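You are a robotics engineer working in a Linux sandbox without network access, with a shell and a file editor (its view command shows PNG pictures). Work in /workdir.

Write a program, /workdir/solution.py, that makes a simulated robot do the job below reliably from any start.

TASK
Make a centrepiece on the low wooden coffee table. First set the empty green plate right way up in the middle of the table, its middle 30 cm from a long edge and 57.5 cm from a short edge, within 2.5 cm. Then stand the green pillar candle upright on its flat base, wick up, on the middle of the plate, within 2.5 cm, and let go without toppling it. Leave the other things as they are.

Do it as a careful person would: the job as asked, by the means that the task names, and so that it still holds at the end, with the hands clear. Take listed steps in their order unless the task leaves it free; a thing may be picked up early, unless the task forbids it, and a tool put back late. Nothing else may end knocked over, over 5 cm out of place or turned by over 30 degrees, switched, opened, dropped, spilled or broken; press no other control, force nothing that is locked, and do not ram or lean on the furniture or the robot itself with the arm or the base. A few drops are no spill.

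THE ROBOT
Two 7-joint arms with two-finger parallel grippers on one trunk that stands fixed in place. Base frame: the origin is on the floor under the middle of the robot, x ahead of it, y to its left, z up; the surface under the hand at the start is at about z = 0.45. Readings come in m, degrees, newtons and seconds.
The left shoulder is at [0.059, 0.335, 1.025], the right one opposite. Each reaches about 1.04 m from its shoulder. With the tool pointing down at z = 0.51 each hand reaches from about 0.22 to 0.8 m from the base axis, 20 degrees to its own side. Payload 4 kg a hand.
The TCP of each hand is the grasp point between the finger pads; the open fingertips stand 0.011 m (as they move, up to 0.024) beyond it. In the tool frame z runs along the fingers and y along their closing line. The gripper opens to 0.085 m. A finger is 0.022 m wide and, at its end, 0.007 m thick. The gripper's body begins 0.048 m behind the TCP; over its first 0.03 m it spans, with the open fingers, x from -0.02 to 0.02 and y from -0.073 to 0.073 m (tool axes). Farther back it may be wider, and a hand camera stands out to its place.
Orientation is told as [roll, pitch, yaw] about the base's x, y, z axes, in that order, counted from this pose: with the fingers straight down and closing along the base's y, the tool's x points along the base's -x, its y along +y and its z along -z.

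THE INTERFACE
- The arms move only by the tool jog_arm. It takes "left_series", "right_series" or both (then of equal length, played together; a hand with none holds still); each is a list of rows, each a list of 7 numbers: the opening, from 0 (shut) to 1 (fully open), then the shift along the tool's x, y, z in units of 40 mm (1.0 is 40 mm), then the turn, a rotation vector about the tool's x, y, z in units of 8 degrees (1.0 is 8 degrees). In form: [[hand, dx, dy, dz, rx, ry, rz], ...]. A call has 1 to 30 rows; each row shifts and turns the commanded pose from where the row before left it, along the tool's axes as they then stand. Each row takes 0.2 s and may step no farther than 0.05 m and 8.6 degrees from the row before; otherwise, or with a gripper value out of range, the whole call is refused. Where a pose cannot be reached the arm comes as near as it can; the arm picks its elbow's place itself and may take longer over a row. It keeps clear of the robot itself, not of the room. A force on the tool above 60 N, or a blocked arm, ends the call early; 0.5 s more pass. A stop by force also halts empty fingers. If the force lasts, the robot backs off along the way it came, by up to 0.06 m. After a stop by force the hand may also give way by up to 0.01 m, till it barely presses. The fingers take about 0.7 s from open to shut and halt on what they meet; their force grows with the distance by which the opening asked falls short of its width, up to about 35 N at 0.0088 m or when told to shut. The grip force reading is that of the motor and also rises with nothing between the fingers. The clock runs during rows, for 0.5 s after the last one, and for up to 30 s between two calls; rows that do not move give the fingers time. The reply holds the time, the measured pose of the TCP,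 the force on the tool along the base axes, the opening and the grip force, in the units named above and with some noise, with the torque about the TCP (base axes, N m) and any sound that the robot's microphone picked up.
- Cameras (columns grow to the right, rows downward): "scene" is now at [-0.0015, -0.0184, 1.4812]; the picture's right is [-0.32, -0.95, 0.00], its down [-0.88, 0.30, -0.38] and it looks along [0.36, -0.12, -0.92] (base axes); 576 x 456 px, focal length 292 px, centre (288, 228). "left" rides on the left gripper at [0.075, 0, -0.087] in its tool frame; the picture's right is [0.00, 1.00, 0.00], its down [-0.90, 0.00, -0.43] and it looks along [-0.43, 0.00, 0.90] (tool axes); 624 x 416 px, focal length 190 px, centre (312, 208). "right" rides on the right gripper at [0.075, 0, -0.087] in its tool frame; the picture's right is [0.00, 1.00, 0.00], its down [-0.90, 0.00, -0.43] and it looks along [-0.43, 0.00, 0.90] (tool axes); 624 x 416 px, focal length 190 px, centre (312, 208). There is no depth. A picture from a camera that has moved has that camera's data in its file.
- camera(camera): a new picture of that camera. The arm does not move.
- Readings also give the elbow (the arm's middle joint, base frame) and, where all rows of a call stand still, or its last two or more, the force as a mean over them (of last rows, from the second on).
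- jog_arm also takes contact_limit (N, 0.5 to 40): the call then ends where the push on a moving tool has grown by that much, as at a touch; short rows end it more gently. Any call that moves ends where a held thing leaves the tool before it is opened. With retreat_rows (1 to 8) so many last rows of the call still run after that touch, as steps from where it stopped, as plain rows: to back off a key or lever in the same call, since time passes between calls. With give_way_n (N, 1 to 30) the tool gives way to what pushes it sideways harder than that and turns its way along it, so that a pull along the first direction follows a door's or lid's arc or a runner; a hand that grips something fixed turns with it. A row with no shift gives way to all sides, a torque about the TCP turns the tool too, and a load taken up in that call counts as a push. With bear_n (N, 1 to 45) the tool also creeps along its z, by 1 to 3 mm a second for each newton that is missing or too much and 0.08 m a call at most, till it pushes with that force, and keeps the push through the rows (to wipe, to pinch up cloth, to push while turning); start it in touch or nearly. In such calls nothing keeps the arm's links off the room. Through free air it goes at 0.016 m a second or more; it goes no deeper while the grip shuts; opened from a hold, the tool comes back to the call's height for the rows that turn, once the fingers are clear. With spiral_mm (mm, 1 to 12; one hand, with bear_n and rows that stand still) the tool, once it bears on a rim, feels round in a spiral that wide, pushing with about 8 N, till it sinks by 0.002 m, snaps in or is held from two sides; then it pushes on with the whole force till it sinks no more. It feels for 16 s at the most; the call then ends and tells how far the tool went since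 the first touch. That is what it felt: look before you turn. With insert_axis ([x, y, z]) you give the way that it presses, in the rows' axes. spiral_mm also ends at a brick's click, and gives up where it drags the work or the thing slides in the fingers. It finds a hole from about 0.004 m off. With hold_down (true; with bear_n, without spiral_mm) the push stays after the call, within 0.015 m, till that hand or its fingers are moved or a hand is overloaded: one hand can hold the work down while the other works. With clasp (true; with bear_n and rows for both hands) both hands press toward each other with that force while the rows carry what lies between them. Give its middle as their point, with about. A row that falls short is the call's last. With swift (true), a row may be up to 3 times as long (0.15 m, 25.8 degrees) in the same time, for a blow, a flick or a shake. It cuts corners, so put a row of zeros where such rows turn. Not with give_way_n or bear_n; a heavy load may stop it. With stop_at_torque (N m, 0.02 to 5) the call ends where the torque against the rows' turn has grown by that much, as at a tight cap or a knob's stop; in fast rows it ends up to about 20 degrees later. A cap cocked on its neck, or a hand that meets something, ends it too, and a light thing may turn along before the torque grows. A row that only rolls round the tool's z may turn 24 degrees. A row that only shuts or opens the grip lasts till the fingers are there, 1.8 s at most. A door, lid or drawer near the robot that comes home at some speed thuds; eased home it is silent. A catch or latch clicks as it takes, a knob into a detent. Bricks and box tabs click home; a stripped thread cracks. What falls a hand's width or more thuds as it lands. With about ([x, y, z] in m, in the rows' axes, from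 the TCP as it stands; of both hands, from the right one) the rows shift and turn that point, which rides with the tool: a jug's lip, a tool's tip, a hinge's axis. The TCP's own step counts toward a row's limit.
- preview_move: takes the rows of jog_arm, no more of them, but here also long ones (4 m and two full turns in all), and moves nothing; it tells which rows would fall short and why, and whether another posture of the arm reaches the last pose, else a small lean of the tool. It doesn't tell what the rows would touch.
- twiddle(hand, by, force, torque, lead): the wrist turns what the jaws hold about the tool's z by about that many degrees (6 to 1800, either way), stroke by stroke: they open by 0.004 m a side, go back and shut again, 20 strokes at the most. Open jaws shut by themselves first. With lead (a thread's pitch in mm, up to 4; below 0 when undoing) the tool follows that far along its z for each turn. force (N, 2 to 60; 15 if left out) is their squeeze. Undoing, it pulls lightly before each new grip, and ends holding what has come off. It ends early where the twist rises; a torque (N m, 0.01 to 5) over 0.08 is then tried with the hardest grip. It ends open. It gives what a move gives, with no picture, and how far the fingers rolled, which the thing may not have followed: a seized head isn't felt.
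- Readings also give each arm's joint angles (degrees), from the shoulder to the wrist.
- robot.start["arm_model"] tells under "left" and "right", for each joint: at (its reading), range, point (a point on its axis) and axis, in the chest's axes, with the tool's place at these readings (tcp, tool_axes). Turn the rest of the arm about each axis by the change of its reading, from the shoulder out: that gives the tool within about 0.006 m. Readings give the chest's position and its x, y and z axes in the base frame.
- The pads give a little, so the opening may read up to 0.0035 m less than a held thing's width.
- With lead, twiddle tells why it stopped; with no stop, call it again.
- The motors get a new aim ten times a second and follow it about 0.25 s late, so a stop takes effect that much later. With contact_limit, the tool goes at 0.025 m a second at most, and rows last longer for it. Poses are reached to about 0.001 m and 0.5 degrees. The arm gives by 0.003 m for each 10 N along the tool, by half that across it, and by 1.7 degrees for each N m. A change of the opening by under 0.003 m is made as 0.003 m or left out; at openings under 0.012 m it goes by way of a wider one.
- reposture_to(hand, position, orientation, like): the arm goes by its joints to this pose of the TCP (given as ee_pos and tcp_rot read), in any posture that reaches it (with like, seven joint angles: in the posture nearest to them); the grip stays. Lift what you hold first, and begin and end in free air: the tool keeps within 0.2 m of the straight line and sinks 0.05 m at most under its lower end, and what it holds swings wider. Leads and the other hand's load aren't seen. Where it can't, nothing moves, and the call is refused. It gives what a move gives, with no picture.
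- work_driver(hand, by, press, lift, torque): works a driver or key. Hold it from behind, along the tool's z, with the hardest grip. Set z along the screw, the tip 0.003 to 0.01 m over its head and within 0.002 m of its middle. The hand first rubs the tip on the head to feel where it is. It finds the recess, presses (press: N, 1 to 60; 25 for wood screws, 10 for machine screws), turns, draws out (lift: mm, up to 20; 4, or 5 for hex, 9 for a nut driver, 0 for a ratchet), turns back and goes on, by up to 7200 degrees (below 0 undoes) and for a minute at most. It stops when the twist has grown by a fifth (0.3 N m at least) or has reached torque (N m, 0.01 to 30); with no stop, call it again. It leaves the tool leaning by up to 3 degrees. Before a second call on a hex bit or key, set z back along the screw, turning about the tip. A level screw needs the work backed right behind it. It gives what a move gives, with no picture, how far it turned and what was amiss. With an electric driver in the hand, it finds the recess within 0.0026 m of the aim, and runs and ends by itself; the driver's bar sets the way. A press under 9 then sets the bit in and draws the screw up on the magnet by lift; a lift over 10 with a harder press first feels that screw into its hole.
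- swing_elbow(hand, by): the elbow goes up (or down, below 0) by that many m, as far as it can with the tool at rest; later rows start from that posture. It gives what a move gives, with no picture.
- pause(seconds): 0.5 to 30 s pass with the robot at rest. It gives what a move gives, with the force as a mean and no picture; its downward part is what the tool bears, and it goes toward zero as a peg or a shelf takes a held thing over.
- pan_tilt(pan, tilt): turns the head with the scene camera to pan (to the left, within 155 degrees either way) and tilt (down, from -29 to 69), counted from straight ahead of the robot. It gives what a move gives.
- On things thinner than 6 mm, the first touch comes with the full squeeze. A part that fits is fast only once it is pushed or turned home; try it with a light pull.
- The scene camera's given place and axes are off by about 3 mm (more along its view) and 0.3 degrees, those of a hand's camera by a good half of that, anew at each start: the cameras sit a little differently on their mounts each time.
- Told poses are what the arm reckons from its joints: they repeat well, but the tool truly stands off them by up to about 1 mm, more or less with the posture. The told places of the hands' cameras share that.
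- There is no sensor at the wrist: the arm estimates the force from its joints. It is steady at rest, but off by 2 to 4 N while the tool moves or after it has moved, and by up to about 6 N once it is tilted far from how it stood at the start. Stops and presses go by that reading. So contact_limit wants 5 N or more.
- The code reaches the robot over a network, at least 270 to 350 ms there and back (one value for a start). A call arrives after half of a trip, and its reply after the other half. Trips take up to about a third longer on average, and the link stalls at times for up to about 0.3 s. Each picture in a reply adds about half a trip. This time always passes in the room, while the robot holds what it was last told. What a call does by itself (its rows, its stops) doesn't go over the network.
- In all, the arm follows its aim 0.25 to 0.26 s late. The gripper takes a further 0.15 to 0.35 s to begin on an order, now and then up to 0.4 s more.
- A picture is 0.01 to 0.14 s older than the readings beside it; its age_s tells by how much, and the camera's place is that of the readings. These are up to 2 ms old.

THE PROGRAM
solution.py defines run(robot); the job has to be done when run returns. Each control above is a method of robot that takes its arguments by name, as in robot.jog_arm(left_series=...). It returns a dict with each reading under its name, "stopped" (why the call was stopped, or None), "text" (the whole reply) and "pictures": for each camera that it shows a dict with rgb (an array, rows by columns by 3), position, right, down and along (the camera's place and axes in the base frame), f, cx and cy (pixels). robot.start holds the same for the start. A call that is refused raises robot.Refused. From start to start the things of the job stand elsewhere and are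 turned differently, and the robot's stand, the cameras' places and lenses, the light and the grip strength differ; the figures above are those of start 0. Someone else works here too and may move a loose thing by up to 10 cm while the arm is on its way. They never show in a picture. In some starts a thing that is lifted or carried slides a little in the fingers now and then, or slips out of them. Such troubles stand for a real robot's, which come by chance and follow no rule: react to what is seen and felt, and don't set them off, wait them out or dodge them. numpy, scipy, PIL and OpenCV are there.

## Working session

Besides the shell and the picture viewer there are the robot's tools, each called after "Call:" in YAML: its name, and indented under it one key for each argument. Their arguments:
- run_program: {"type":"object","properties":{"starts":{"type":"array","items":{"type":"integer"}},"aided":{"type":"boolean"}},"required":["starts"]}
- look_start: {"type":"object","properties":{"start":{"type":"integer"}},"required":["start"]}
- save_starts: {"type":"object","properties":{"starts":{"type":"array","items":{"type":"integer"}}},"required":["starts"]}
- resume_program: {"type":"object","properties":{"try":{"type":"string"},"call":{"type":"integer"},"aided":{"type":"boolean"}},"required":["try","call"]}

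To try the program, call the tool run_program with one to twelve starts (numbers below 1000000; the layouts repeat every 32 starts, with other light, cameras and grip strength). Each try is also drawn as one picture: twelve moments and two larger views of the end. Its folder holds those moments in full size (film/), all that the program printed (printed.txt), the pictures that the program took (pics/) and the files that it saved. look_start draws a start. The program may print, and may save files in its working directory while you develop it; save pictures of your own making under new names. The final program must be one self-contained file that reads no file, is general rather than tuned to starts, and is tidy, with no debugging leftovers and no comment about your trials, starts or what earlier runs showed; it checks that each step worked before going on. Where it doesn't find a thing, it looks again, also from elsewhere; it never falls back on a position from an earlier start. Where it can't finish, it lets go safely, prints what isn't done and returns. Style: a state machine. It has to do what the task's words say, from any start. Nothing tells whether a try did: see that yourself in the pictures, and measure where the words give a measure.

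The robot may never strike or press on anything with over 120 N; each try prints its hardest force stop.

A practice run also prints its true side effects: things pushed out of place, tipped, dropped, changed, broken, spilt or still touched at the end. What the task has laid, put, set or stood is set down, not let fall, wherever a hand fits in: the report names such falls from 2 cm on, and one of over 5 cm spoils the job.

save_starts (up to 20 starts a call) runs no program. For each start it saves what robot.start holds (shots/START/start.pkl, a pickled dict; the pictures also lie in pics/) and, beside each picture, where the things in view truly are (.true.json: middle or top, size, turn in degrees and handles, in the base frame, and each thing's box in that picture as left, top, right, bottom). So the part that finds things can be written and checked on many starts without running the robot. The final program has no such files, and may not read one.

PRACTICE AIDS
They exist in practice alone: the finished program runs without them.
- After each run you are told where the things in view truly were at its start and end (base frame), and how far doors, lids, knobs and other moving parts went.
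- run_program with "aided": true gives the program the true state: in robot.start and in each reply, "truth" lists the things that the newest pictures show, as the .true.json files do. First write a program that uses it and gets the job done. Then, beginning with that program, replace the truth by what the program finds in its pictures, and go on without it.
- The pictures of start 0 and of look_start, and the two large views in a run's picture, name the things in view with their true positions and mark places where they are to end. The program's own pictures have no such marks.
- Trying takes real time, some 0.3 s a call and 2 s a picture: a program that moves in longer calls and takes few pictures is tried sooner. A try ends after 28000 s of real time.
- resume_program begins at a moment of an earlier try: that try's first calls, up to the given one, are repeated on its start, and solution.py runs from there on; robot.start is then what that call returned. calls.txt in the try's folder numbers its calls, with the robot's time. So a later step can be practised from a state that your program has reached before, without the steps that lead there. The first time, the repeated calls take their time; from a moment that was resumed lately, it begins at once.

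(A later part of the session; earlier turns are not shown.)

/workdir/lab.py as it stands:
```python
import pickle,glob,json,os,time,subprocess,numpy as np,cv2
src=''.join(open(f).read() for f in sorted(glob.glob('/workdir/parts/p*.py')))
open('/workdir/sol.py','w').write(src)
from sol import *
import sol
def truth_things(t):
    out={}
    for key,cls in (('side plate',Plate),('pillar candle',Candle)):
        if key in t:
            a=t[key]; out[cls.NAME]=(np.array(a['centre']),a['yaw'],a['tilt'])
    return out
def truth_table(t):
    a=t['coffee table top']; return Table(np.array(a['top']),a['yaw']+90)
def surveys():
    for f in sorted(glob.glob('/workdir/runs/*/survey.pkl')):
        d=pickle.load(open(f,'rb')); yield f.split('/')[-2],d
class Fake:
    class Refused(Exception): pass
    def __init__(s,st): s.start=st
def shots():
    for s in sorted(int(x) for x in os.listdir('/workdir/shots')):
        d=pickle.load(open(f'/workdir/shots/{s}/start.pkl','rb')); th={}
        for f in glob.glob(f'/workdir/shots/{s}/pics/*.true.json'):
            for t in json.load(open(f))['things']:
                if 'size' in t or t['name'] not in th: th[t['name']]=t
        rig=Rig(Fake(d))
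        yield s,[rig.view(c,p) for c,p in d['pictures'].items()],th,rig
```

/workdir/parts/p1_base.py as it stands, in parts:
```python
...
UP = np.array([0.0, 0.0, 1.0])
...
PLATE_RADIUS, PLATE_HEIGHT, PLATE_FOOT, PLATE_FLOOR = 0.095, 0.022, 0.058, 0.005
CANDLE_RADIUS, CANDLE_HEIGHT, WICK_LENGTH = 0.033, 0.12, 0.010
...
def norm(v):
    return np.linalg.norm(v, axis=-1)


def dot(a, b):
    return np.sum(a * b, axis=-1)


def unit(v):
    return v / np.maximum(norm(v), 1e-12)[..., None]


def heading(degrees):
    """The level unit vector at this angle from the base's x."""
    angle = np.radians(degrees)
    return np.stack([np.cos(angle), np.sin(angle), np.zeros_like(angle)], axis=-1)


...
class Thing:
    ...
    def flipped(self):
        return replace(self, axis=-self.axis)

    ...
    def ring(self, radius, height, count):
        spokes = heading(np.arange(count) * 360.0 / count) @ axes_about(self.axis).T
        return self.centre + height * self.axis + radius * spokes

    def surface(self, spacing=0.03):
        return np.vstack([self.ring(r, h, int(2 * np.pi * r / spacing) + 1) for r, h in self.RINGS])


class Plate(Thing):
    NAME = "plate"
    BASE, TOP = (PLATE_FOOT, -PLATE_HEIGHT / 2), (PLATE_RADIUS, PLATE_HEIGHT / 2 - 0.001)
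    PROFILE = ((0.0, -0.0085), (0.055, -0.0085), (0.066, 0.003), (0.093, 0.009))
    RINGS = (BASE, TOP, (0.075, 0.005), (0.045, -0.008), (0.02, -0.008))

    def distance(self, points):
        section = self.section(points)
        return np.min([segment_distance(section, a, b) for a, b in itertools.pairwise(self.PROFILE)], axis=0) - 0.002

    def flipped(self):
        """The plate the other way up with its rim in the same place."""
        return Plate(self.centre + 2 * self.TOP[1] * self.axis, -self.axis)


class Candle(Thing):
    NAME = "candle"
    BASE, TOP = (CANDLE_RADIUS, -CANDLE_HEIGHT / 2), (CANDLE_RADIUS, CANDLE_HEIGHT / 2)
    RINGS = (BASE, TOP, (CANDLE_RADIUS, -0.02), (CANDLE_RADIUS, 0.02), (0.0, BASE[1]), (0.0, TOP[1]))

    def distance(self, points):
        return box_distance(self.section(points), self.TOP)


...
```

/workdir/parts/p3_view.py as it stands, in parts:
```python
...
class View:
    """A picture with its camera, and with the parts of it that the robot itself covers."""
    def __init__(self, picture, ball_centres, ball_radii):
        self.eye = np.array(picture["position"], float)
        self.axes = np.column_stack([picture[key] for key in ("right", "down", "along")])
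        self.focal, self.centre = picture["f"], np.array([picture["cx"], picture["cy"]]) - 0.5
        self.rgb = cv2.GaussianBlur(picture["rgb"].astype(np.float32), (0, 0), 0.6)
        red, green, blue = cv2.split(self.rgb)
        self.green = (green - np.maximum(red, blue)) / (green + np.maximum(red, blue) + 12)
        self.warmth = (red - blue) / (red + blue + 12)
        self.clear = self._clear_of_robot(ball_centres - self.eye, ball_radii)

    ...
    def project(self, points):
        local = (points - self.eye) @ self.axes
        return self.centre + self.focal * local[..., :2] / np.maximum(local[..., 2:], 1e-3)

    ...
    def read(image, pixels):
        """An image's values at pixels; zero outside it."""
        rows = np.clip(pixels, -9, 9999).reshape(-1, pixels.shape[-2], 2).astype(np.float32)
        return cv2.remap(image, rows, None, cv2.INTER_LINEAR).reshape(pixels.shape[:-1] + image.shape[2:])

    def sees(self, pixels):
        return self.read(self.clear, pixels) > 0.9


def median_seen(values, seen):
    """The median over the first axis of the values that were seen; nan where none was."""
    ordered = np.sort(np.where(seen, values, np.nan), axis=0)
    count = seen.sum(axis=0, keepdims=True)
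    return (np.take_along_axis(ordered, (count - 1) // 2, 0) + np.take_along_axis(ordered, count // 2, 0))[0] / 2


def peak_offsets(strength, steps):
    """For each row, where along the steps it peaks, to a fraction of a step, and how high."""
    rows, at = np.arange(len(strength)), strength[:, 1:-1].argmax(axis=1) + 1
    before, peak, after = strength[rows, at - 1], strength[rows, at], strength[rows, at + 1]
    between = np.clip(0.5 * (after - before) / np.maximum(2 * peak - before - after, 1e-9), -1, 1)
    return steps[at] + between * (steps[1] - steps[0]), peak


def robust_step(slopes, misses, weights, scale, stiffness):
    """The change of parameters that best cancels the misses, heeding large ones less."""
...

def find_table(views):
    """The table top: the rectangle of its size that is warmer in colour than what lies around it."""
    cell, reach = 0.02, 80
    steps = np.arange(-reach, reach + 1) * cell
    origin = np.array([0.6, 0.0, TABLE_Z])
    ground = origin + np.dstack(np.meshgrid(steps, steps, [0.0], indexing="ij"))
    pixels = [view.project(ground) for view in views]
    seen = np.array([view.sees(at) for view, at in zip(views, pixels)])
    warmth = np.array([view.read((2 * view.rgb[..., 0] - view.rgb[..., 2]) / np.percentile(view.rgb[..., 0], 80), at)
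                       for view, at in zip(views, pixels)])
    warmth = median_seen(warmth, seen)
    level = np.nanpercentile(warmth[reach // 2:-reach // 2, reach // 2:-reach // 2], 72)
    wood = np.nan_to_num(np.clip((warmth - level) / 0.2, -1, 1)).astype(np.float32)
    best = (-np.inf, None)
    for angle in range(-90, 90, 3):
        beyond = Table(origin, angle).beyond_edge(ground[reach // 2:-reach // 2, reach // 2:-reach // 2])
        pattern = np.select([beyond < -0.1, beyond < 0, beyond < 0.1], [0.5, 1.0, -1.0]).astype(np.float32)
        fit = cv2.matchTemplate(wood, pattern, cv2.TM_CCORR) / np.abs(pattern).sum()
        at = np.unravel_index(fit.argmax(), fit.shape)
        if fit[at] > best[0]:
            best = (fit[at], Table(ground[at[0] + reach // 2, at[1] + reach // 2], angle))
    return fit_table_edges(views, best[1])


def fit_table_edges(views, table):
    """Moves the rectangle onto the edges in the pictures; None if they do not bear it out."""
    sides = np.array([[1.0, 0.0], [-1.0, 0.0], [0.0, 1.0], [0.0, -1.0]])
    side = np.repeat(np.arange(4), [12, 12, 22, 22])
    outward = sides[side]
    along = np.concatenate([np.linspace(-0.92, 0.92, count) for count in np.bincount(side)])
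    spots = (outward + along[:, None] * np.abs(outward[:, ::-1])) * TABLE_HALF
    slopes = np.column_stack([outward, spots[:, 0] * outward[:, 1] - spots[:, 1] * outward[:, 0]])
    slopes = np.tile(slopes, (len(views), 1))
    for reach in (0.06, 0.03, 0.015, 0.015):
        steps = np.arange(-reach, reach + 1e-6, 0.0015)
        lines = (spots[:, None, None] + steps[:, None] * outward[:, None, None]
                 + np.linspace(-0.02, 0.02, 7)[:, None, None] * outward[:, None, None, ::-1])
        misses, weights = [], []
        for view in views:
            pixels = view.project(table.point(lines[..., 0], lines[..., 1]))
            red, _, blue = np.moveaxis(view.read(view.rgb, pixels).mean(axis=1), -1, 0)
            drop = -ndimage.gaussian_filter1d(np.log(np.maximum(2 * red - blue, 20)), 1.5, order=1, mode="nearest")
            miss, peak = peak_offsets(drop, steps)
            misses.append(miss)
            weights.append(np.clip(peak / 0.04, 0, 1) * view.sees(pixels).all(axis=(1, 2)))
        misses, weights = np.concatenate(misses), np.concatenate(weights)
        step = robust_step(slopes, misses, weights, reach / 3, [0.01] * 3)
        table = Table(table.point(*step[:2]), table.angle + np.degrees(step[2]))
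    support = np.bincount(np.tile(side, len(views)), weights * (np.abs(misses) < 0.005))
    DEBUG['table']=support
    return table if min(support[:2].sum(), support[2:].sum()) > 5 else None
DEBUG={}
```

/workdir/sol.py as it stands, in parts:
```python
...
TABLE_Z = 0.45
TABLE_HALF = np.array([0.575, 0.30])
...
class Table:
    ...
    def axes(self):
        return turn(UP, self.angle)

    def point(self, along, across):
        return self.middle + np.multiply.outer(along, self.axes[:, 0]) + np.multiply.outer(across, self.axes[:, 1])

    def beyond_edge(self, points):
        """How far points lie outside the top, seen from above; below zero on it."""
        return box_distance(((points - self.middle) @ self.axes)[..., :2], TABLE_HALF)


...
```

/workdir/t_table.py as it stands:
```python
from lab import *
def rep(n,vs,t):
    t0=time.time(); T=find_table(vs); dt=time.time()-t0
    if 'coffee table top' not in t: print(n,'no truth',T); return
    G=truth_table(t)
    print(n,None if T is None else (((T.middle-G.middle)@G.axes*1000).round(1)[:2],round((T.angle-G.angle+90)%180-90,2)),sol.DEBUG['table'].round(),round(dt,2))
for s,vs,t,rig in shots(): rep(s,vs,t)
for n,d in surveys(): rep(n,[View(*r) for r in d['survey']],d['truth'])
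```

View /workdir/v/t.png

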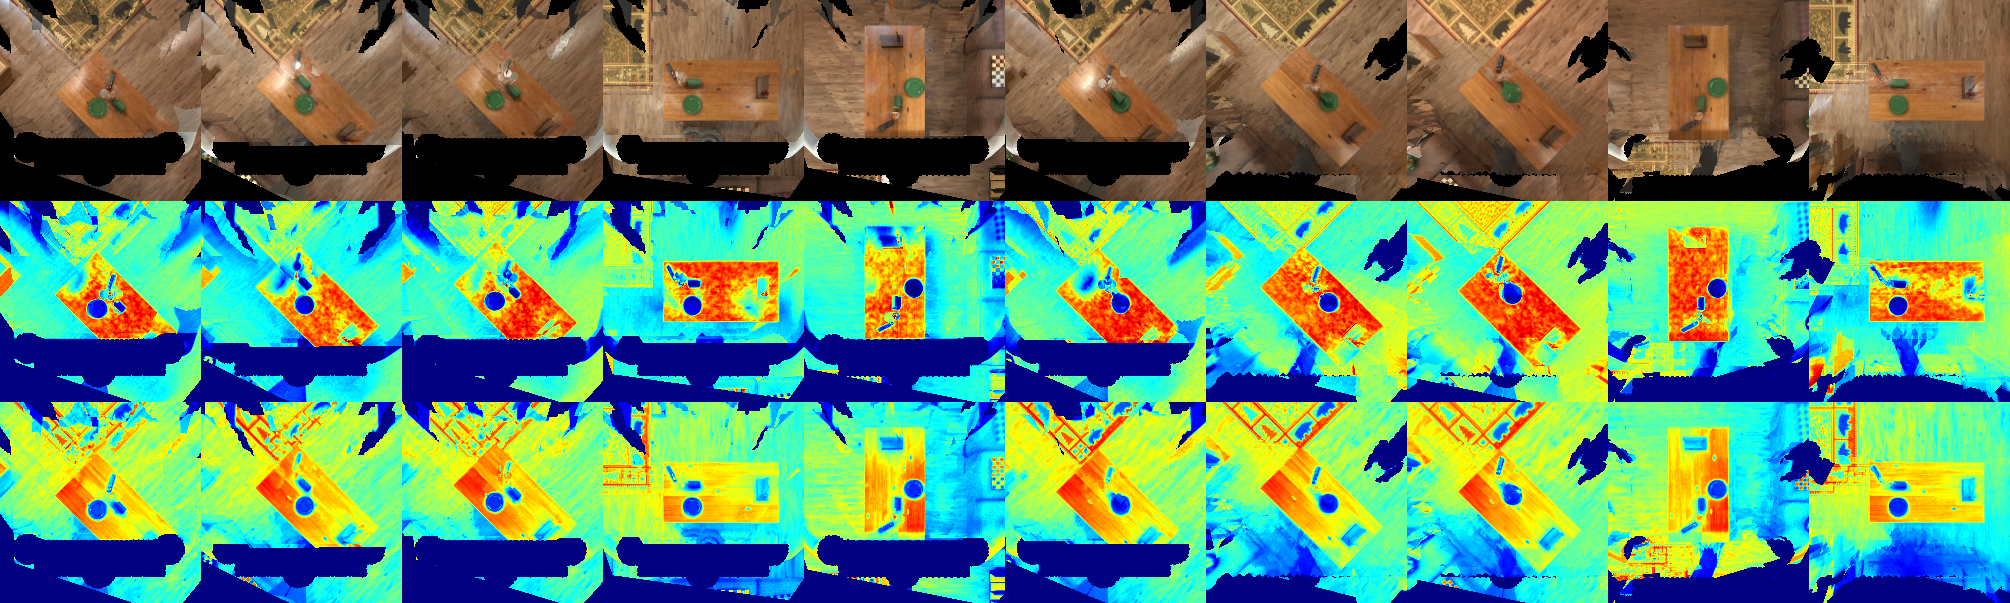

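```bash
cd /workdir; python - <<'E'
s=open('parts/p3_view.py').read()
s=s.replace("self.warmth = (red - blue) / (red + blue + 12)","self.warmth = (2 * red - green - blue) / (2 * red + green + blue + 24)")
a=s.index("def find_table"); 
s=s[:a]+'''def find_table(views):
    """The table top: the rectangle of its size that is warmer in colour than what lies around it."""
    steps, margin = np.arange(-80, 81) * 0.02, 40
    ground = [0.6, 0.0, TABLE_Z] + np.dstack(np.meshgrid(steps, steps, [0.0], indexing="ij"))
    places = ground[margin:-margin, margin:-margin]
    pixels = [view.project(ground) for view in views]
    warmth = median_seen(np.array([view.read(view.warmth, at) for view, at in zip(views, pixels)]),
                         np.array([view.sees(at) for view, at in zip(views, pixels)]))
    level = np.mean(np.nanpercentile(warmth[margin:-margin, margin:-margin], [40, 90]))
    wood = np.nan_to_num(np.clip((warmth - level) / 0.04, -1, 1)).astype(np.float32)
    angles, fits = np.arange(-90, 90, 3), []
    for angle in angles:
        beyond = Table(places[margin, margin], angle).beyond_edge(places)
        pattern = np.select([beyond < 0, beyond < 0.1], [1.0, -1.0]).astype(np.float32)
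        fits.append(cv2.matchTemplate(wood, pattern, cv2.TM_CCORR))
    best = np.unravel_index(np.argmax(fits), np.shape(fits))
    rough = Table(places[best[1:]], angles[best[0]])
    table, support = max((fit_table_edges(views, Table(rough.point(along, 0), rough.angle))
                          for along in (0.0, -0.08, 0.08, -0.16, 0.16)), key=lambda fit: fit[1][:2].sum())
    DEBUG['table']=support; DEBUG['rough']=rough
    return table if support[:2].sum() > 6 and support[2:].sum() > 15 else None


def fit_table_edges(views, table):
    """Moves the rectangle onto the edges in the pictures; also tells how well each side is borne out."""
    side = np.repeat(np.arange(4), [12, 12, 22, 22])
    outward = np.array([[1.0, 0.0], [-1.0, 0.0], [0.0, 1.0], [0.0, -1.0]])[side]
    along = np.concatenate([np.linspace(-0.92, 0.92, count) for count in np.bincount(side)])
    spots = (outward + along[:, None] * np.abs(outward[:, ::-1])) * TABLE_HALF
    slopes = np.column_stack([outward, spots[:, 0] * outward[:, 1] - spots[:, 1] * outward[:, 0]])
    for reach in (0.05, 0.03, 0.015, 0.015):
        steps = np.arange(-reach, reach + 1e-6, 0.0015)
        lines = (spots[:, None, None] + steps[:, None] * outward[:, None, None]
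                 + np.linspace(-0.02, 0.02, 7)[:, None, None] * outward[:, None, None, ::-1])
        misses, weights = [], []
        for view in views:
            pixels = view.project(table.point(lines[..., 0], lines[..., 1]))
            red, green, blue = np.moveaxis(view.read(view.rgb, pixels).mean(axis=1), -1, 0)
            wood = np.log(np.maximum(2 * red - (green + blue) / 2, 20))
            miss, peak = peak_offsets(-ndimage.gaussian_filter1d(wood, 1.5, order=1, mode="nearest"), steps)
            misses.append(miss)
            weights.append(np.clip(peak / 0.04, 0, 1) * view.sees(pixels).all(axis=(1, 2)))
        misses, weights = np.concatenate(misses), np.concatenate(weights)
        step = robust_step(np.tile(slopes, (len(views), 1)), misses, weights, reach / 3, [0.01] * 3)
        table = Table(table.point(*step[:2]), table.angle + np.degrees(step[2]))
    return table, np.bincount(np.tile(side, len(views)), weights * (np.abs(misses) < 0.005))
DEBUG={}
'''
open('parts/p3_view.py','w').write(s)
E
sed -i 's/,sol.DEBUG\[.table.\].round(),round(dt,2))/,sol.DEBUG["table"].round(),((sol.DEBUG["rough"].middle-G.middle)@G.axes*1000).round()[:2],round(dt,2))/' t_table.py; python t_table.py | sed 's/array//;s/np.float64//'
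```

```text
0 (([-5.6,  1.3]), (-0.21)) [11.  0. 27. 28.] [ 1. -3.] 0.27
1 (([ 1.2, -0.1]), (-0.14)) [13.  3. 15. 17.] [-6.  5.] 0.23
2 (([1.4, 1.9]), (-0.14)) [ 8.  5. 42. 23.] [-204.    5.] 0.21
3 (([ 2.6, -0. ]), (-0.02)) [12.  1. 38. 33.] [-218.   -2.] 0.25
4 (([-345. ,    2.2]), (0.15)) [ 3.  3. 15. 24.] [-254.    5.] 0.21
6 (([-2. ,  3.6]), (-0.29)) [12.  0. 32. 29.] [-204.   12.] 0.24
7 (([-0.7,  1.1]), (-0.01)) [16. 16. 24. 61.] [-5. -0.] 0.22
8 (([-285.4,    4.3]), (0.04)) [ 5.  3. 17. 29.] [-247.   -2.] 0.25
9 (([ 0.5, -3.7]), (0.02)) [ 8.  0. 20. 21.] [-162.   -2.] 0.22
10 (([-99.9,  -2.2]), (-0.09)) [ 7.  0. 21. 22.] [-218.   -2.] 0.25
11 (([-0.5,  3.3]), (0.02)) [20.  0. 36. 52.] [175.   0.] 0.2
12 (([-1.6,  2.3]), (0.02)) [14.  3. 39. 29.] [-218.   -2.] 0.25
13 (([ 1.3, -1. ]), (-0.06)) [11.  1. 36. 26.] [-168.   -3.] 0.24
14 (([1.6, 4.6]), (-0.03)) [10.  0. 36. 26.] [-183.    5.] 0.24
15 (([-1.6,  0.1]), (-0.2)) [ 7. 12. 16. 45.] [-15.  10.] 0.23
16 (([0.2, 3.3]), (0.12)) [ 9.  3. 37. 19.] [-155.    5.] 0.21
17 (([2.1, 4.3]), (0.04)) [12.  0. 31. 24.] [-218.   -2.] 0.22
18 (([-290.4,    1.6]), (0.09)) [ 5.  3. 19. 25.] [-233.    5.] 0.27
19 (([2.3, 3. ]), (-0.04)) [13.  1. 36. 31.] [-197.   -3.] 0.32
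20 (([-0.5,  4. ]), (-0.05)) [10.  1. 32. 26.] [ 1. -3.] 0.23
21 (([-1. , -0.8]), (0.03)) [ 5. 16. 24. 55.] [ 5. 10.] 0.23
22 (([-211.3,    2.2]), (0.11)) [ 6.  0. 23. 17.] [-247.   -2.] 0.23
24 None [ 2.  3. 14. 22.] [-233.    5.] 0.25
25 None [ 4.  1. 18. 20.] [-218.   -2.] 0.22
26 None [ 2.  3. 25. 24.] [-233.    5.] 0.24
27 (([-2. ,  0.9]), (-0.13)) [10.  3. 30. 25.] [-218.   -2.] 0.22
28 (([-0.2, -1.1]), (0.06)) [18.  1. 28. 29.] [-218.   -2.] 0.23
29 (([0.9, 0.6]), (-0.12)) [10.  0. 36. 30.] [-168.   -3.] 0.22
30 (([-291.2,   -1. ]), (0.16)) [ 2.  4. 18. 25.] [-218.   -2.] 0.24
32 (([ 3.5, -0. ]), (-0.04)) [13.  0. 34. 32.] [-168.   -3.] 0.22
33 (([-2.8,  1.5]), (-0.18)) [ 9.  0. 28. 28.] [-6.  5.] 0.22
38 None [ 2.  1. 13. 22.] [-218.   -2.] 0.23
70 (([-2.2, -0. ]), (0.13)) [16.  1. 34. 24.] [-190.   -2.] 0.25
013_start21 (([-2.9, -0.9]), (-0.17)) [ 31.   9.  57. 100.] [ 25. -10.] 0.35
013_start6 (([-0.8,  3.9]), (-0.3)) [23.  8. 80. 68.] [-6. 12.] 0.37
014_start21 (([ 1.5, -2.2]), (0.06)) [ 0. 29. 58. 82.] [  5. -10.] 0.38
014_start6 (([-1.1,  2.7]), (-0.1)) [ 13.  15. 124.  75.] [ 8. -2.] 0.41
015_start1 (([5.4, 3.6]), (-0.05)) [ 11.  42. 125.  28.] [22.  5.] 0.34
015_start12 (([2. , 1.3]), (0.21)) [ 39.  33. 130.  30.] [ 8. -2.] 0.38
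015_start15 (([1.4, 2.7]), (-0.11)) [ 29.  30.  10. 126.] [  5. -10.] 0.38
015_start17 (([-2.7,  1.3]), (-0.06)) [ 40.  38. 115.  26.] [ 8. -2.] 0.39
015_start20 (([ 1.1, -0.4]), (0.05)) [ 43.  32. 113.  25.] [ 1. -3.] 0.39
015_start24 (([0.5, 3. ]), (-0.12)) [ 49.  29. 138.  38.] [-6.  5.] 0.38
015_start29 (([2. , 2.5]), (-0.1)) [ 46.  25. 127.  36.] [ 1. -3.] 0.39
015_start38 (([-0.7,  3.5]), (0.02)) [ 40.  34. 125.  31.] [ 8. -2.] 0.34
015_start43 (([ 2.5, -0.9]), (0.27)) [31. 22. 64. 64.] [-5. -0.] 0.35
015_start53 (([-2.6,  1.2]), (-0.04)) [69. 28. 78. 88.] [  5. -10.] 0.39
015_start7 (([1. , 1.1]), (0.01)) [ 56.  31.  23. 149.] [15.  0.] 0.34
015_start9 (([-0.9, -0.9]), (-0.0)) [ 41.  27. 119.  29.] [ 8. -2.] 0.36
```

```bash
cd /workdir; python - <<'E'
s=open('parts/p3_view.py').read()
s=s.replace('''    wood = np.nan_to_num(np.clip((warmth - level) / 0.04, -1, 1)).astype(np.float32)
''','''    wood = np.nan_to_num(np.clip((warmth - level) / 0.04, -1, 1), nan=-0.2).astype(np.float32)
''')
s=s.replace('''        pattern = np.select([beyond < 0, beyond < 0.1], [1.0, -1.0]).astype(np.float32)
        fits.append(cv2.matchTemplate(wood, pattern, cv2.TM_CCORR))
''','''        top, border = np.float32(beyond < 0), np.float32((beyond > 0) & (beyond < 0.1))
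        fits.append(cv2.matchTemplate(np.maximum(wood, -0.2), top, cv2.TM_CCORR)
                    - cv2.matchTemplate(wood, border, cv2.TM_CCORR))
''')
open('parts/p3_view.py','w').write(s)
E
python t_table.py | sed 's/array//;s/np.float64//'
```

```text
0 (([-5.6,  1.3]), (-0.21)) [11.  0. 27. 28.] [ 1. -3.] 0.32
1 (([ 1.3, -0.1]), (-0.14)) [13.  3. 15. 17.] [ 8. -9.] 0.28
2 (([1.4, 1.9]), (-0.14)) [ 8.  5. 42. 23.] [-6.  5.] 0.3
3 (([ 2.6, -0. ]), (-0.02)) [12.  1. 38. 33.] [ 8. -2.] 0.29
4 (([-4.1,  2.9]), (0.08)) [18.  2. 29. 30.] [1. 5.] 0.26
6 (([-2. ,  3.6]), (-0.29)) [12.  0. 32. 29.] [36. -2.] 0.3
7 (([-0.7,  1.1]), (-0.01)) [16. 16. 24. 61.] [-5. -0.] 0.26
8 (([-2.4,  3.8]), (-0.18)) [ 7.  0. 35. 33.] [ 8. -2.] 0.29
9 (([ 0.5, -3.7]), (0.02)) [ 8.  0. 20. 21.] [ 8. -2.] 0.31
10 (([110.7,  -2.6]), (-0.18)) [ 7.  0. 27. 16.] [ 8. -2.] 0.28
11 (([-0.6,  3.3]), (0.02)) [20.  0. 36. 52.] [-25.  -0.] 0.32
12 (([-1.6,  2.2]), (0.03)) [14.  3. 39. 29.] [ 8. -2.] 0.29
13 (([ 1.3, -1. ]), (-0.06)) [11.  1. 36. 26.] [ 1. -3.] 0.3
14 (([1.6, 4.6]), (-0.03)) [10.  0. 36. 26.] [-183.    5.] 0.3
15 (([-1.6,  0.1]), (-0.2)) [ 7. 12. 16. 45.] [-15.  10.] 0.26
16 (([0.2, 3.3]), (0.12)) [ 9.  3. 37. 19.] [-155.    5.] 0.29
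17 (([2.1, 4.3]), (0.04)) [11.  0. 31. 24.] [ 8. -2.] 0.3
18 (([-290.4,    1.6]), (0.09)) [ 5.  3. 19. 25.] [-233.    5.] 0.28
19 (([2.3, 3. ]), (-0.04)) [13.  1. 36. 31.] [-197.   -3.] 0.31
20 (([-0.5,  4. ]), (-0.05)) [10.  1. 32. 26.] [ 1. -3.] 0.28
21 (([-1.2, -0.8]), (0.03)) [ 5. 16. 24. 55.] [ 5. 10.] 0.28
22 (([-0.4,  2.3]), (0.02)) [13.  3. 34. 19.] [ 8. -2.] 0.29
24 (([-0.2,  1.5]), (-0.18)) [18.  4. 38. 26.] [-204.    5.] 0.27
25 (([-1. , -0.1]), (-0.06)) [13.  2. 34. 25.] [ 8. -2.] 0.33
26 None [ 2.  3. 25. 24.] [-233.    5.] 0.31
27 (([-2. ,  0.8]), (-0.13)) [10.  3. 30. 26.] [-21.  -2.] 0.29
28 (([-0.2, -1.1]), (0.06)) [18.  1. 28. 29.] [ 8. -2.] 0.29
29 (([0.9, 0.6]), (-0.12)) [10.  0. 36. 30.] [ 1. -3.] 0.28
30 (([ 2.3, -0.9]), (-0.01)) [12.  1. 35. 30.] [ 8. -2.] 0.3
32 (([ 3.5, -0. ]), (-0.04)) [13.  0. 34. 32.] [ 1. -3.] 0.3
33 (([-2.8,  1.5]), (-0.18)) [ 9.  0. 28. 28.] [-6.  5.] 0.29
38 (([4.6, 1. ]), (-0.02)) [13.  1. 23. 25.] [ 8. -2.] 0.33
70 (([-2.2, -0. ]), (0.13)) [16.  1. 34. 24.] [ 8. -2.] 0.34
013_start21 (([-2.9, -0.9]), (-0.17)) [ 31.   9.  56. 100.] [ 25. -10.] 0.45
013_start6 (([-0.8,  3.9]), (-0.3)) [23.  8. 80. 68.] [ 8. -2.] 0.45
014_start21 (([ 1.5, -2.2]), (0.06)) [ 0. 29. 58. 82.] [  5. -10.] 0.47
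014_start6 (([-1.1,  2.7]), (-0.1)) [ 13.  15. 124.  75.] [ 8. -2.] 0.48
015_start1 (([5.4, 3.6]), (-0.05)) [ 11.  42. 125.  28.] [22.  5.] 0.46
015_start12 (([2. , 1.3]), (0.21)) [ 39.  33. 130.  30.] [ 8. -2.] 0.44
015_start15 (([1.4, 2.7]), (-0.11)) [ 29.  30.  10. 126.] [  5. -10.] 0.41
015_start17 (([-2.7,  1.3]), (-0.06)) [ 40.  38. 115.  26.] [ 8. -2.] 0.42
015_start20 (([ 1.1, -0.4]), (0.05)) [ 43.  32. 113.  25.] [ 1. -3.] 0.42
015_start24 (([0.5, 3. ]), (-0.12)) [ 49.  29. 138.  38.] [-6.  5.] 0.44
015_start29 (([2. , 2.5]), (-0.1)) [ 46.  25. 127.  36.] [ 1. -3.] 0.44
015_start38 (([-0.7,  3.5]), (0.02)) [ 40.  34. 125.  31.] [ 8. -2.] 0.42
015_start43 (([ 2.5, -0.9]), (0.27)) [31. 22. 64. 64.] [-5. -0.] 0.43
015_start53 (([-2.6,  1.2]), (-0.04)) [69. 28. 78. 88.] [  5. -10.] 0.4
015_start7 (([1. , 1.1]), (0.01)) [ 56.  31.  23. 149.] [15.  0.] 0.41
015_start9 (([-0.9, -0.9]), (-0.0)) [ 41.  27. 119.  29.] [ 8. -2.] 0.44
```

```bash
cd /workdir; python - <<'E'
s=open('parts/p3_view.py').read()
a=s.index("    rough = Table(places"); b=s.index("def fit_table_edges")
s=s[:a]+'''    return Table(places[best[1:]], angles[best[0]])


'''+s[b:]
s=s.replace('''def find_table(views):
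    """The table top: the rectangle''','''def guess_table(views):
    """Roughly, the table top: the rectangle''').replace("that is warmer in colour than what lies around it","that is warmer in colour than its surroundings")
s=s.replace('''def fit_table_edges(views, table):
    """Moves the rectangle onto the edges in the pictures; also tells how well each side is borne out."""
''','''def find_table(views):
    """The table top, fitted to its edges in the pictures; None if they do not bear it out."""
    table = guess_table(views)
''')
s=s.replace('''    return table, np.bincount(np.tile(side, len(views)), weights * (np.abs(misses) < 0.005))
''','''    support = np.bincount(np.tile(side, len(views)), weights * (np.abs(misses) < 0.005))
    return table if support.min() > 5 or support[:2].max() > 25 < support[2:].min() else None
''')
open('parts/p3_view.py','w').write(s)
E
cat > t3.py <<'E'
from lab import *
import sys
rows=[]
for n,d in surveys():
    if n not in sys.argv[1:]: continue
    c=np.array(d['truth']['side plate']['centre']); row=[]
    for r in d['survey']:
        v=View(*r); u=v.project(c); w=int(0.3*v.focal/((c-v.eye)@v.axes[:,2]))
        row.append(cv2.resize(cv2.getRectSubPix(r[0]['rgb'][...,::-1].copy(),(w,w),tuple(u)),(270,270),interpolation=cv2.INTER_CUBIC))
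    rows.append(np.hstack((row+row)[:7]))
cv2.imwrite('v/t.png',np.vstack(rows))
E
python t3.py 015_start38 014_start6 015_start12 015_start29 015_start24
```

```text
(no output)
```

View /workdir/v/t.png

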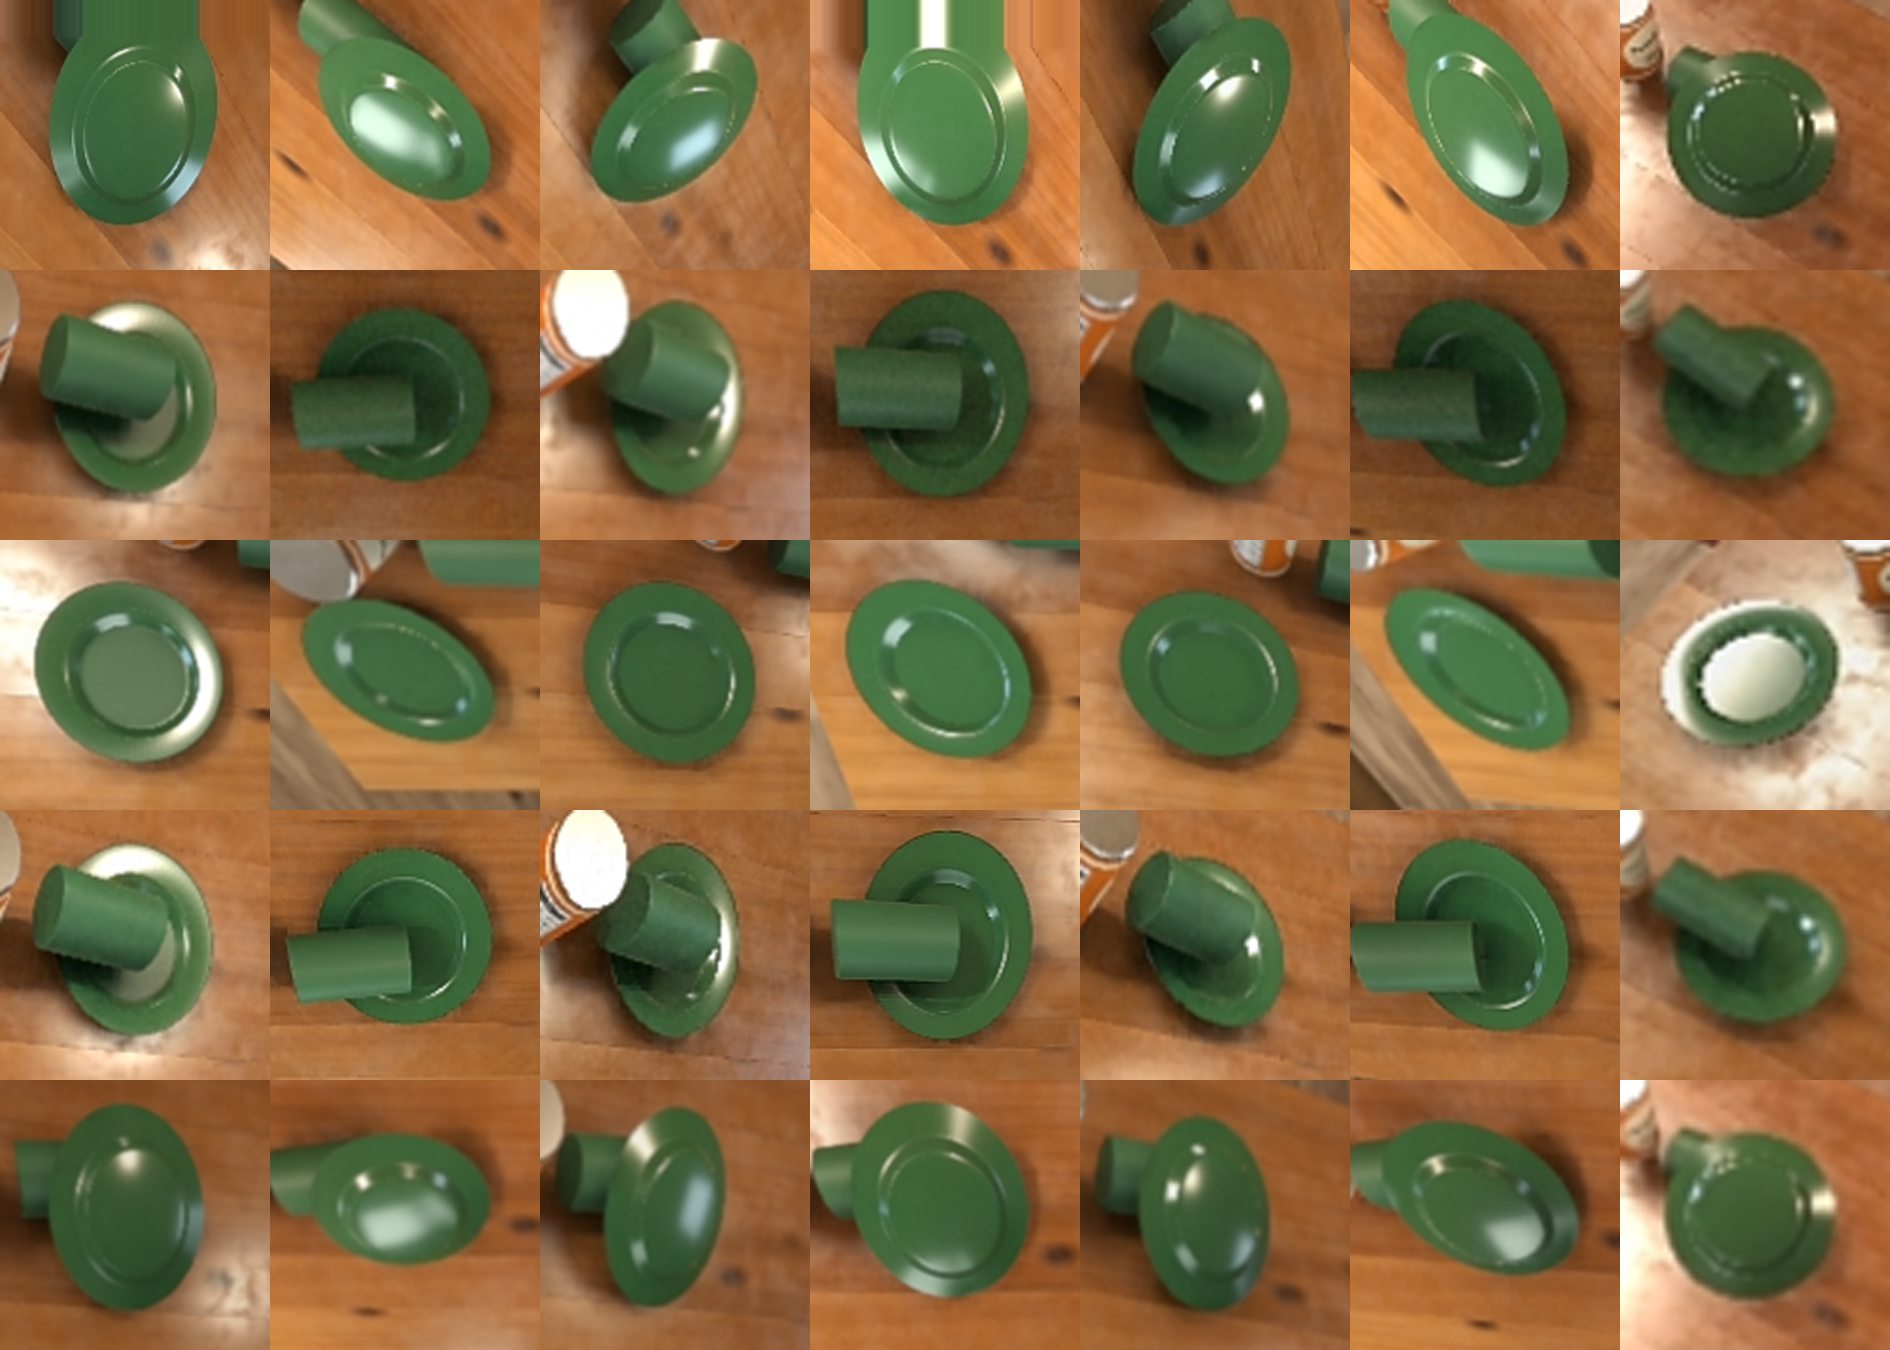

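```bash
cd /workdir; python - <<'E'
s=open('parts/p1_base.py').read()
s=s.replace('''    def surface(self, spacing=0.03):
        return np.vstack([self.ring(r, h, int(2 * np.pi * r / spacing) + 1) for r, h in self.RINGS])
''','''    def surface(self, spacing=0.03):
        return np.vstack([self.ring(r, h, int(2 * np.pi * r / spacing) + 1) for r, h in self.RINGS])

    def depth(self):
        """How far its lowest point lies under its centre."""
        rise = self.axis[..., 2]
        return np.max([r * np.sqrt(np.maximum(1 - rise ** 2, 0)) - h * rise for r, h in (self.BASE, self.TOP)], axis=0)

    def met_by(self, eyes, rays):
        """Whether rays meet the cylinder BULK that stands for it, and how far out; it may hold many places."""
        radius, height, half = self.BULK
        centre, axis = np.atleast_2d(np.float32(self.centre + height * self.axis), np.float32(self.axis))
        eye_up, ray_up = axis @ eyes.T - dot(axis, centre)[:, None], axis @ rays.T
        across = np.maximum(1 - ray_up ** 2, 1e-6)
        nearest = (centre @ rays.T - dot(eyes, rays) + eye_up * ray_up) / across
        eye_out = dot(eyes, eyes) - 2 * centre @ eyes.T + dot(centre, centre)[:, None] - eye_up ** 2
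        chord = nearest ** 2 - (eye_out - radius ** 2) / across
        up = eye_up + nearest * ray_up
        met = (chord > 0) & (np.maximum(np.abs(up) - half, 0) ** 2 <= chord * ray_up ** 2)
        return met, nearest - (up - np.clip(up, -half, half)) / np.where(ray_up == 0, 1, ray_up)
''')
s=s.replace('''    PROFILE = ((0.0''','''    BULK = (PLATE_RADIUS - 0.001, 0.008, 0.003)
    PROFILE = ((0.0''')
s=s.replace('''    RINGS = (BASE, TOP, (CANDLE''','''    BULK = (CANDLE_RADIUS, 0.0, CANDLE_HEIGHT / 2)
    RINGS = (BASE, TOP, (CANDLE''')
open('parts/p1_base.py','w').write(s)
s=open('parts/p3_view.py').read()
s=s.replace("DEBUG={}\n","")
open('parts/p3_view.py','w').write(s)
E
cat > parts/p4_things.py <<'E'


# ---------------------------------------------------------------- the plate and the candle

class GreenRays:
    """Rays from all views through the green patches on the table (+1) and through what lies around them (-1)."""

    def __init__(self, views, table):
        ground = table.point(*np.meshgrid(*(np.arange(-half - 0.12, half + 0.12, 0.01) for half in TABLE_HALF))) + 0.02 * UP
        eyes, rays, labels, votes, voters = [], [], [], 0, 0
        for view in views:
            pixels = view.project(ground)
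            seen, green = view.sees(pixels), view.read(view.green, pixels) > 0.04
            glare = ~green & (view.read(view.rgb, pixels).min(axis=-1) > 150)
            used = ndimage.binary_dilation(green & seen, iterations=4) & seen & ~glare
            rays.append(unit(ground[used] - view.eye))
            eyes.append(np.broadcast_to(view.eye, rays[-1].shape))
            labels.append(np.where(green[used], 1, -1))
            votes, voters = votes + (green & seen), voters + (seen & ~glare)
        self.eyes, self.rays, self.labels = (np.float32(np.concatenate(each)) for each in (eyes, rays, labels))
        self.seeds = ground[(votes >= 2) & (votes >= 0.6 * voters) & (table.beyond_edge(ground) < 0.03)]
        self.random = np.random.default_rng(0)

    def search(self, kind, other=None, start=None):
        """The place of a thing that best explains the green which the other one leaves, by evolution."""
        free = np.ones(len(self.rays), bool) if other is None else ~other.met_by(self.eyes, self.rays)[0][0]
        eyes, rays, labels = self.eyes[free], self.rays[free], self.labels[free]
        centres = self.random.choice(self.seeds, 400)
        axes = np.where(self.random.random((400, 1)) < 0.3, UP, heading(self.random.uniform(0, 360, 400)))
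        if kind is Plate:
            axes = unit(UP + 0.4 * axes)
        if start is not None:
            centres[0], axes[0] = start.centre, start.axis
        for spread in 0.02 * 0.78 ** np.arange(9):
            lowest = TABLE_Z + kind(centres, axes).depth()
            centres[:, 2] = np.clip(centres[:, 2], lowest - 0.012, lowest + PLATE_HEIGHT)
            best = np.argsort(-(kind(centres, axes).met_by(eyes, rays)[0] @ labels))[:15]
            found = kind(centres[best[0]], axes[best[0]])
            noise = self.random.normal(0, spread, (2, 150, 3)) * (np.arange(150) >= 15)[:, None]
            centres, axes = centres[np.tile(best, 10)] + 0.6 * noise[0], unit(axes[np.tile(best, 10)] + 10 * noise[1])
        return found


def outline(thing, view, count=60):
    """Points around a thing's outline in a view, and the outward directions there in the picture."""
    points = np.vstack([thing.ring(*ring, 48) for ring in (thing.BASE, thing.TOP)])
    corners = points[cv2.convexHull(np.float32(view.project(points)), returnPoints=False)[:, 0]]
    corners = np.vstack([corners, corners[:1]])
    lengths = np.concatenate([[0], np.cumsum(norm(np.diff(corners, axis=0)))])
    at = (np.arange(count) + 0.5) * lengths[-1] / count
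    points = np.column_stack([np.interp(at, lengths, coordinate) for coordinate in corners.T])
    sides = unit(np.diff(view.project(corners), axis=0))[np.searchsorted(lengths, at) - 1]
    return points, sides[:, ::-1] * [1, -1]


def outline_misses(thing, other, view, reach):
    """How far (pixels) the edges in a view lie outside a thing's outline, and how a move would change that."""
    points, outward = outline(thing, view)
    pixels, offsets = view.project(points), points - view.eye
    scale = view.focal / np.maximum(offsets @ view.axes[:, 2], 0.02)
    steps = np.linspace(-1, 1, 25)
    widths = np.clip(reach * scale, 2.5, 30)
    lines = pixels[:, None] + (widths[:, None] * steps)[..., None] * outward[:, None]
    inner, outer = (view.read(view.rgb, lines + side * outward[:, None]) for side in (-0.8, 0.8))
    change = (inner - outer) / (inner + outer + 20).mean(axis=-1, keepdims=True)
    strength, seen = change[..., 1] - change[..., 0], view.sees(lines[:, 8:17]).all(axis=1)
    if other is not None:
        met, distance = other.met_by(view.eye[None], unit(offsets))
        strength[met[0]] = 0.6 * np.abs(change[met[0], :, 1])
        seen &= ~met[0] | (distance[0] > norm(offsets))
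    miss, peak = peak_offsets(strength * np.exp(-steps ** 2) * view.sees(lines), steps)
    sideways = dot(outward, pixels - view.centre)[:, None] / view.focal
    push = scale[:, None] * (outward @ view.axes[:, :2].T - sideways * view.axes[:, 2])
    slopes = np.hstack([push, np.cross(points - thing.centre, push)])
    return slopes[seen], (miss * widths)[seen], np.clip(peak / 0.12, 0, 1)[seen], scale[seen]


def fit_outline(thing, other, views, reaches, resting=False):
    """Moves a thing onto its edges in the views; also gives the share of its outline that they bear out."""
    stiffness = np.array([1e3, 1e3, 1e12, 1e12, 1e12, 10]) if resting else np.array([1e3] * 3 + [10] * 3)
    for reach in reaches:
        slopes, misses, weights, scales = map(np.concatenate, zip(*(outline_misses(thing, other, view, reach) for view in views)))
        step = robust_step(slopes, misses, weights, np.maximum(1.0, reach / 3 * scales), stiffness)
        thing = replace(thing, centre=thing.centre + step[:3], axis=Rotation.from_rotvec(step[3:]).apply(thing.axis))
    return thing, np.sum(weights * (np.abs(misses) < 1 + 0.002 * scales)) / max(len(misses), 20)


def shows_top(plate, candle, views):
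    """How well the rings of the plate's well and foot show in the views if it lies this way up."""
    total = 0.0
    for view in views:
        (floor, knee), lines = plate.PROFILE[1:3], []
        for radius, height in (floor, knee):
            lines.append([plate.ring(radius + out, height, 48) for out in np.linspace(-0.003, 0.003, 4)])
        lines = np.array(lines)
        pixels = view.project(lines)
        seen = view.sees(pixels).all(axis=1)
        if candle is not None:
            met, distance = candle.met_by(view.eye[None], unit(lines[:, 0] - view.eye).reshape(-1, 3))
            seen &= ~met.reshape(seen.shape)
        steps = np.abs(np.diff(np.log(view.read(view.rgb, pixels)[..., 1] + 10), axis=1)).sum(axis=1)
        total += np.minimum(steps, 0.3)[seen].sum() / max(seen.sum(), 30)
    return total
E
cat > t_things.py <<'E'
from lab import *
def err(th,t):
    c,yaw,tilt=t
    s=f"{np.round((th.centre-c)*1000,1)} tilt {th.tilt:.1f}/{tilt}"
    if th.NAME=='candle': s+=f" yaw {(np.degrees(np.arctan2(th.axis[1],th.axis[0]))-yaw+180)%180-90:.1f}"
    return s
if __name__=='__main__':
  for n,d in surveys():
    vs=[View(*r) for r in d['survey']]; T=truth_table(d['truth']); tt=truth_things(d['truth'])
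    t0=time.time(); g=GreenRays(vs,T)
    p=g.search(Plate); c=g.search(Candle,p); p=g.search(Plate,c,p); c=g.search(Candle,p,c); t1=time.time()
    print(n,len(g.rays),round(t1-t0,1),'P',err(p,tt['plate']),'C',err(c,tt['candle']))
    a,b=shows_top(p,c,vs),shows_top(p.flipped(),c,vs)
    if b>a: p=p.flipped()
    R=(.012,.012,.008,.008,.005,.005)
    p,sp=fit_outline(p,c,vs,R); c,sc=fit_outline(c,p,vs,R)
    print('      ',round(time.time()-t1,1),'P',err(p,tt['plate']),round(sp,2),'C',err(c,tt['candle']),round(sc,2),'top',np.round([a,b,shows_top(p,c,vs),shows_top(p.flipped(),c,vs)],2))
E
python t_things.py
```

```text
013_start21 4972 0.5 P [ 3.7  1.7 -7.6] tilt 2.9/0 C [ 4.3  3.6 -5. ] tilt 91.4/90 yaw -0.0
       0.1 P [ 2.8  1.6 -8.1] tilt 0.9/0 0.95 C [ 2.4  2.  -3.8] tilt 89.2/90 yaw 0.2 0.89 top [0.65 0.6  0.64 0.63]
013_start6 4151 0.3 P [  6.4   1.9 -20.8] tilt 21.9/158 C [-8.8  1.   5.4] tilt 102.9/90 yaw -4.9
       0.1 P [-2.   0.8  0.5] tilt 157.5/158 0.91 C [-4.7  0.3  3.6] tilt 98.1/90 yaw -1.4 0.8 top [0.68 0.88 0.91 0.7 ]
014_start21 5070 0.3 P [ 0.4  2.7 -2.8] tilt 1.9/0 C [-1.2  1.3  5.4] tilt 88.8/90 yaw 2.1
       0.1 P [-0.5  4.2 -3.5] tilt 0.8/0 0.98 C [-0.7  1.2  2.5] tilt 89.2/90 yaw 0.1 0.95 top [0.7  0.64 0.7  0.68]
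014_start6 3641 0.2 P [  6.3  -0.1 -17.9] tilt 23.0/158 C [-5.1 -0.3  1.2] tilt 86.2/90 yaw -0.7
       0.1 P [-2.1  0.9  1.8] tilt 157.4/158 0.93 C [-3.3  0.1  1.2] tilt 88.6/90 yaw -0.2 0.81 top [0.59 0.94 0.93 0.61]
015_start1 3589 0.2 P [-2.1  3.6 -7.8] tilt 4.2/0 C [-4.6 -0.5 -3. ] tilt 76.6/99 yaw 8.9
       0.1 P [ 0.3  4.9 16.6] tilt 179.8/0 0.97 C [-0.1  3.8  0.2] tilt 81.5/99 yaw 2.1 0.73 top [0.9  0.95 0.88 0.99]
015_start12 3658 0.2 P [ 5.1  2.1 -3. ] tilt 2.4/0 C [-3.2 -0.9 -0.7] tilt 82.5/100 yaw 1.2
       0.1 P [ 2.3  1.  17.2] tilt 179.6/0 0.99 C [ 1.7  1.2 -0.4] tilt 81.3/100 yaw 2.7 0.72 top [0.86 0.88 0.77 0.91]
015_start15 5405 0.3 P [-1.1  2.1 -4.4] tilt 3.8/0 C [ 1.8  1.3 -2.8] tilt 96.0/90 yaw -2.4
       0.1 P [-0.9  2.8 17.4] tilt 178.7/0 0.99 C [-0.9  3.4 -0.1] tilt 91.0/90 yaw -0.6 0.9 top [0.58 0.64 0.62 0.63]
015_start17 5372 0.3 P [-5.9 -4.3 -9.4] tilt 2.5/0 C [-3.1  0.1 -3.3] tilt 88.6/90 yaw 0.3
       0.1 P [-3.2 -2.6 -7. ] tilt 0.5/0 1.0 C [-1.  -1.3 -2. ] tilt 89.9/90 yaw 0.3 0.98 top [0.63 0.55 0.72 0.56]
015_start20 5004 0.3 P [ 0.8  0.5 -7. ] tilt 5.0/0 C [ 0.1  3.4 -4.1] tilt 87.5/90 yaw 1.8
       0.1 P [ 0.1 -0.6 -5.6] tilt 0.8/0 0.98 C [ 1.3  0.6 -0. ] tilt 89.2/90 yaw 0.5 0.97 top [0.69 0.68 0.74 0.67]
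015_start24 5158 0.3 P [ 0.6  1.9 -6.3] tilt 1.8/0 C [ 2.   3.9 -4.8] tilt 89.0/90 yaw -0.3
       0.1 P [ 0.1  0.6 -6.7] tilt 0.3/0 0.92 C [-0.5  2.1 -2.2] tilt 89.0/90 yaw 0.1 0.99 top [0.82 0.71 0.81 0.75]
015_start29 3717 0.2 P [ 0.4  0.6 -6.7] tilt 3.9/0 C [-0.  -5.8  1.3] tilt 76.4/101 yaw 10.2
       0.1 P [-0.9  0.5 -5.1] tilt 0.7/0 0.98 C [-0.8  1.1 -2.2] tilt 79.9/101 yaw 3.0 0.79 top [0.91 0.89 0.94 0.82]
015_start38 3962 0.2 P [  6.7   2.1 -21.8] tilt 24.1/158 C [-8.3  0.1  0.3] tilt 92.7/90 yaw -3.3
       0.1 P [-1.7  0.6 -0.9] tilt 157.2/158 0.91 C [-3.6  1.3  0.4] tilt 93.5/90 yaw -1.0 0.82 top [0.46 0.72 0.76 0.51]
015_start43 5034 0.3 P [ 4.3  1.1 -9.1] tilt 2.9/0 C [-1.4  1.  -2.6] tilt 93.0/90 yaw 1.1
       0.1 P [ 2.   2.8 -9.3] tilt 0.8/0 0.98 C [ 0.3  2.2 -3.8] tilt 91.0/90 yaw 0.3 0.97 top [0.62 0.51 0.66 0.55]
015_start53 5075 0.3 P [ 2.7 -1.2 -4.9] tilt 1.1/0 C [ 0.8  2.6 -6.7] tilt 92.0/90 yaw 1.5
       0.1 P [ 2.1  0.3 -6.6] tilt 0.3/0 0.99 C [ 2.3 -0.7 -1.1] tilt 89.6/90 yaw 0.0 0.97 top [0.85 0.64 0.84 0.68]
015_start7 5437 0.3 P [-0.5  0.8 -1.6] tilt 2.9/0 C [2.3 4.7 2. ] tilt 85.6/90 yaw 0.9
       0.1 P [-0.   1.3 -1.7] tilt 1.0/0 1.0 C [-0.7  1.9  0.3] tilt 88.1/90 yaw 0.5 0.94 top [0.67 0.63 0.68 0.64]
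015_start9 4745 0.3 P [ 2.3 -1.3 -3.5] tilt 2.5/0 C [ 1.7 -2.1 -1.6] tilt 87.8/90 yaw -0.1
       0.1 P [ 1.7 -1.4 -3.5] tilt 0.4/0 0.88 C [ 1.5 -1.1 -0.7] tilt 88.9/90 yaw -0.5 0.94 top [0.84 0.77 0.88 0.78]
```

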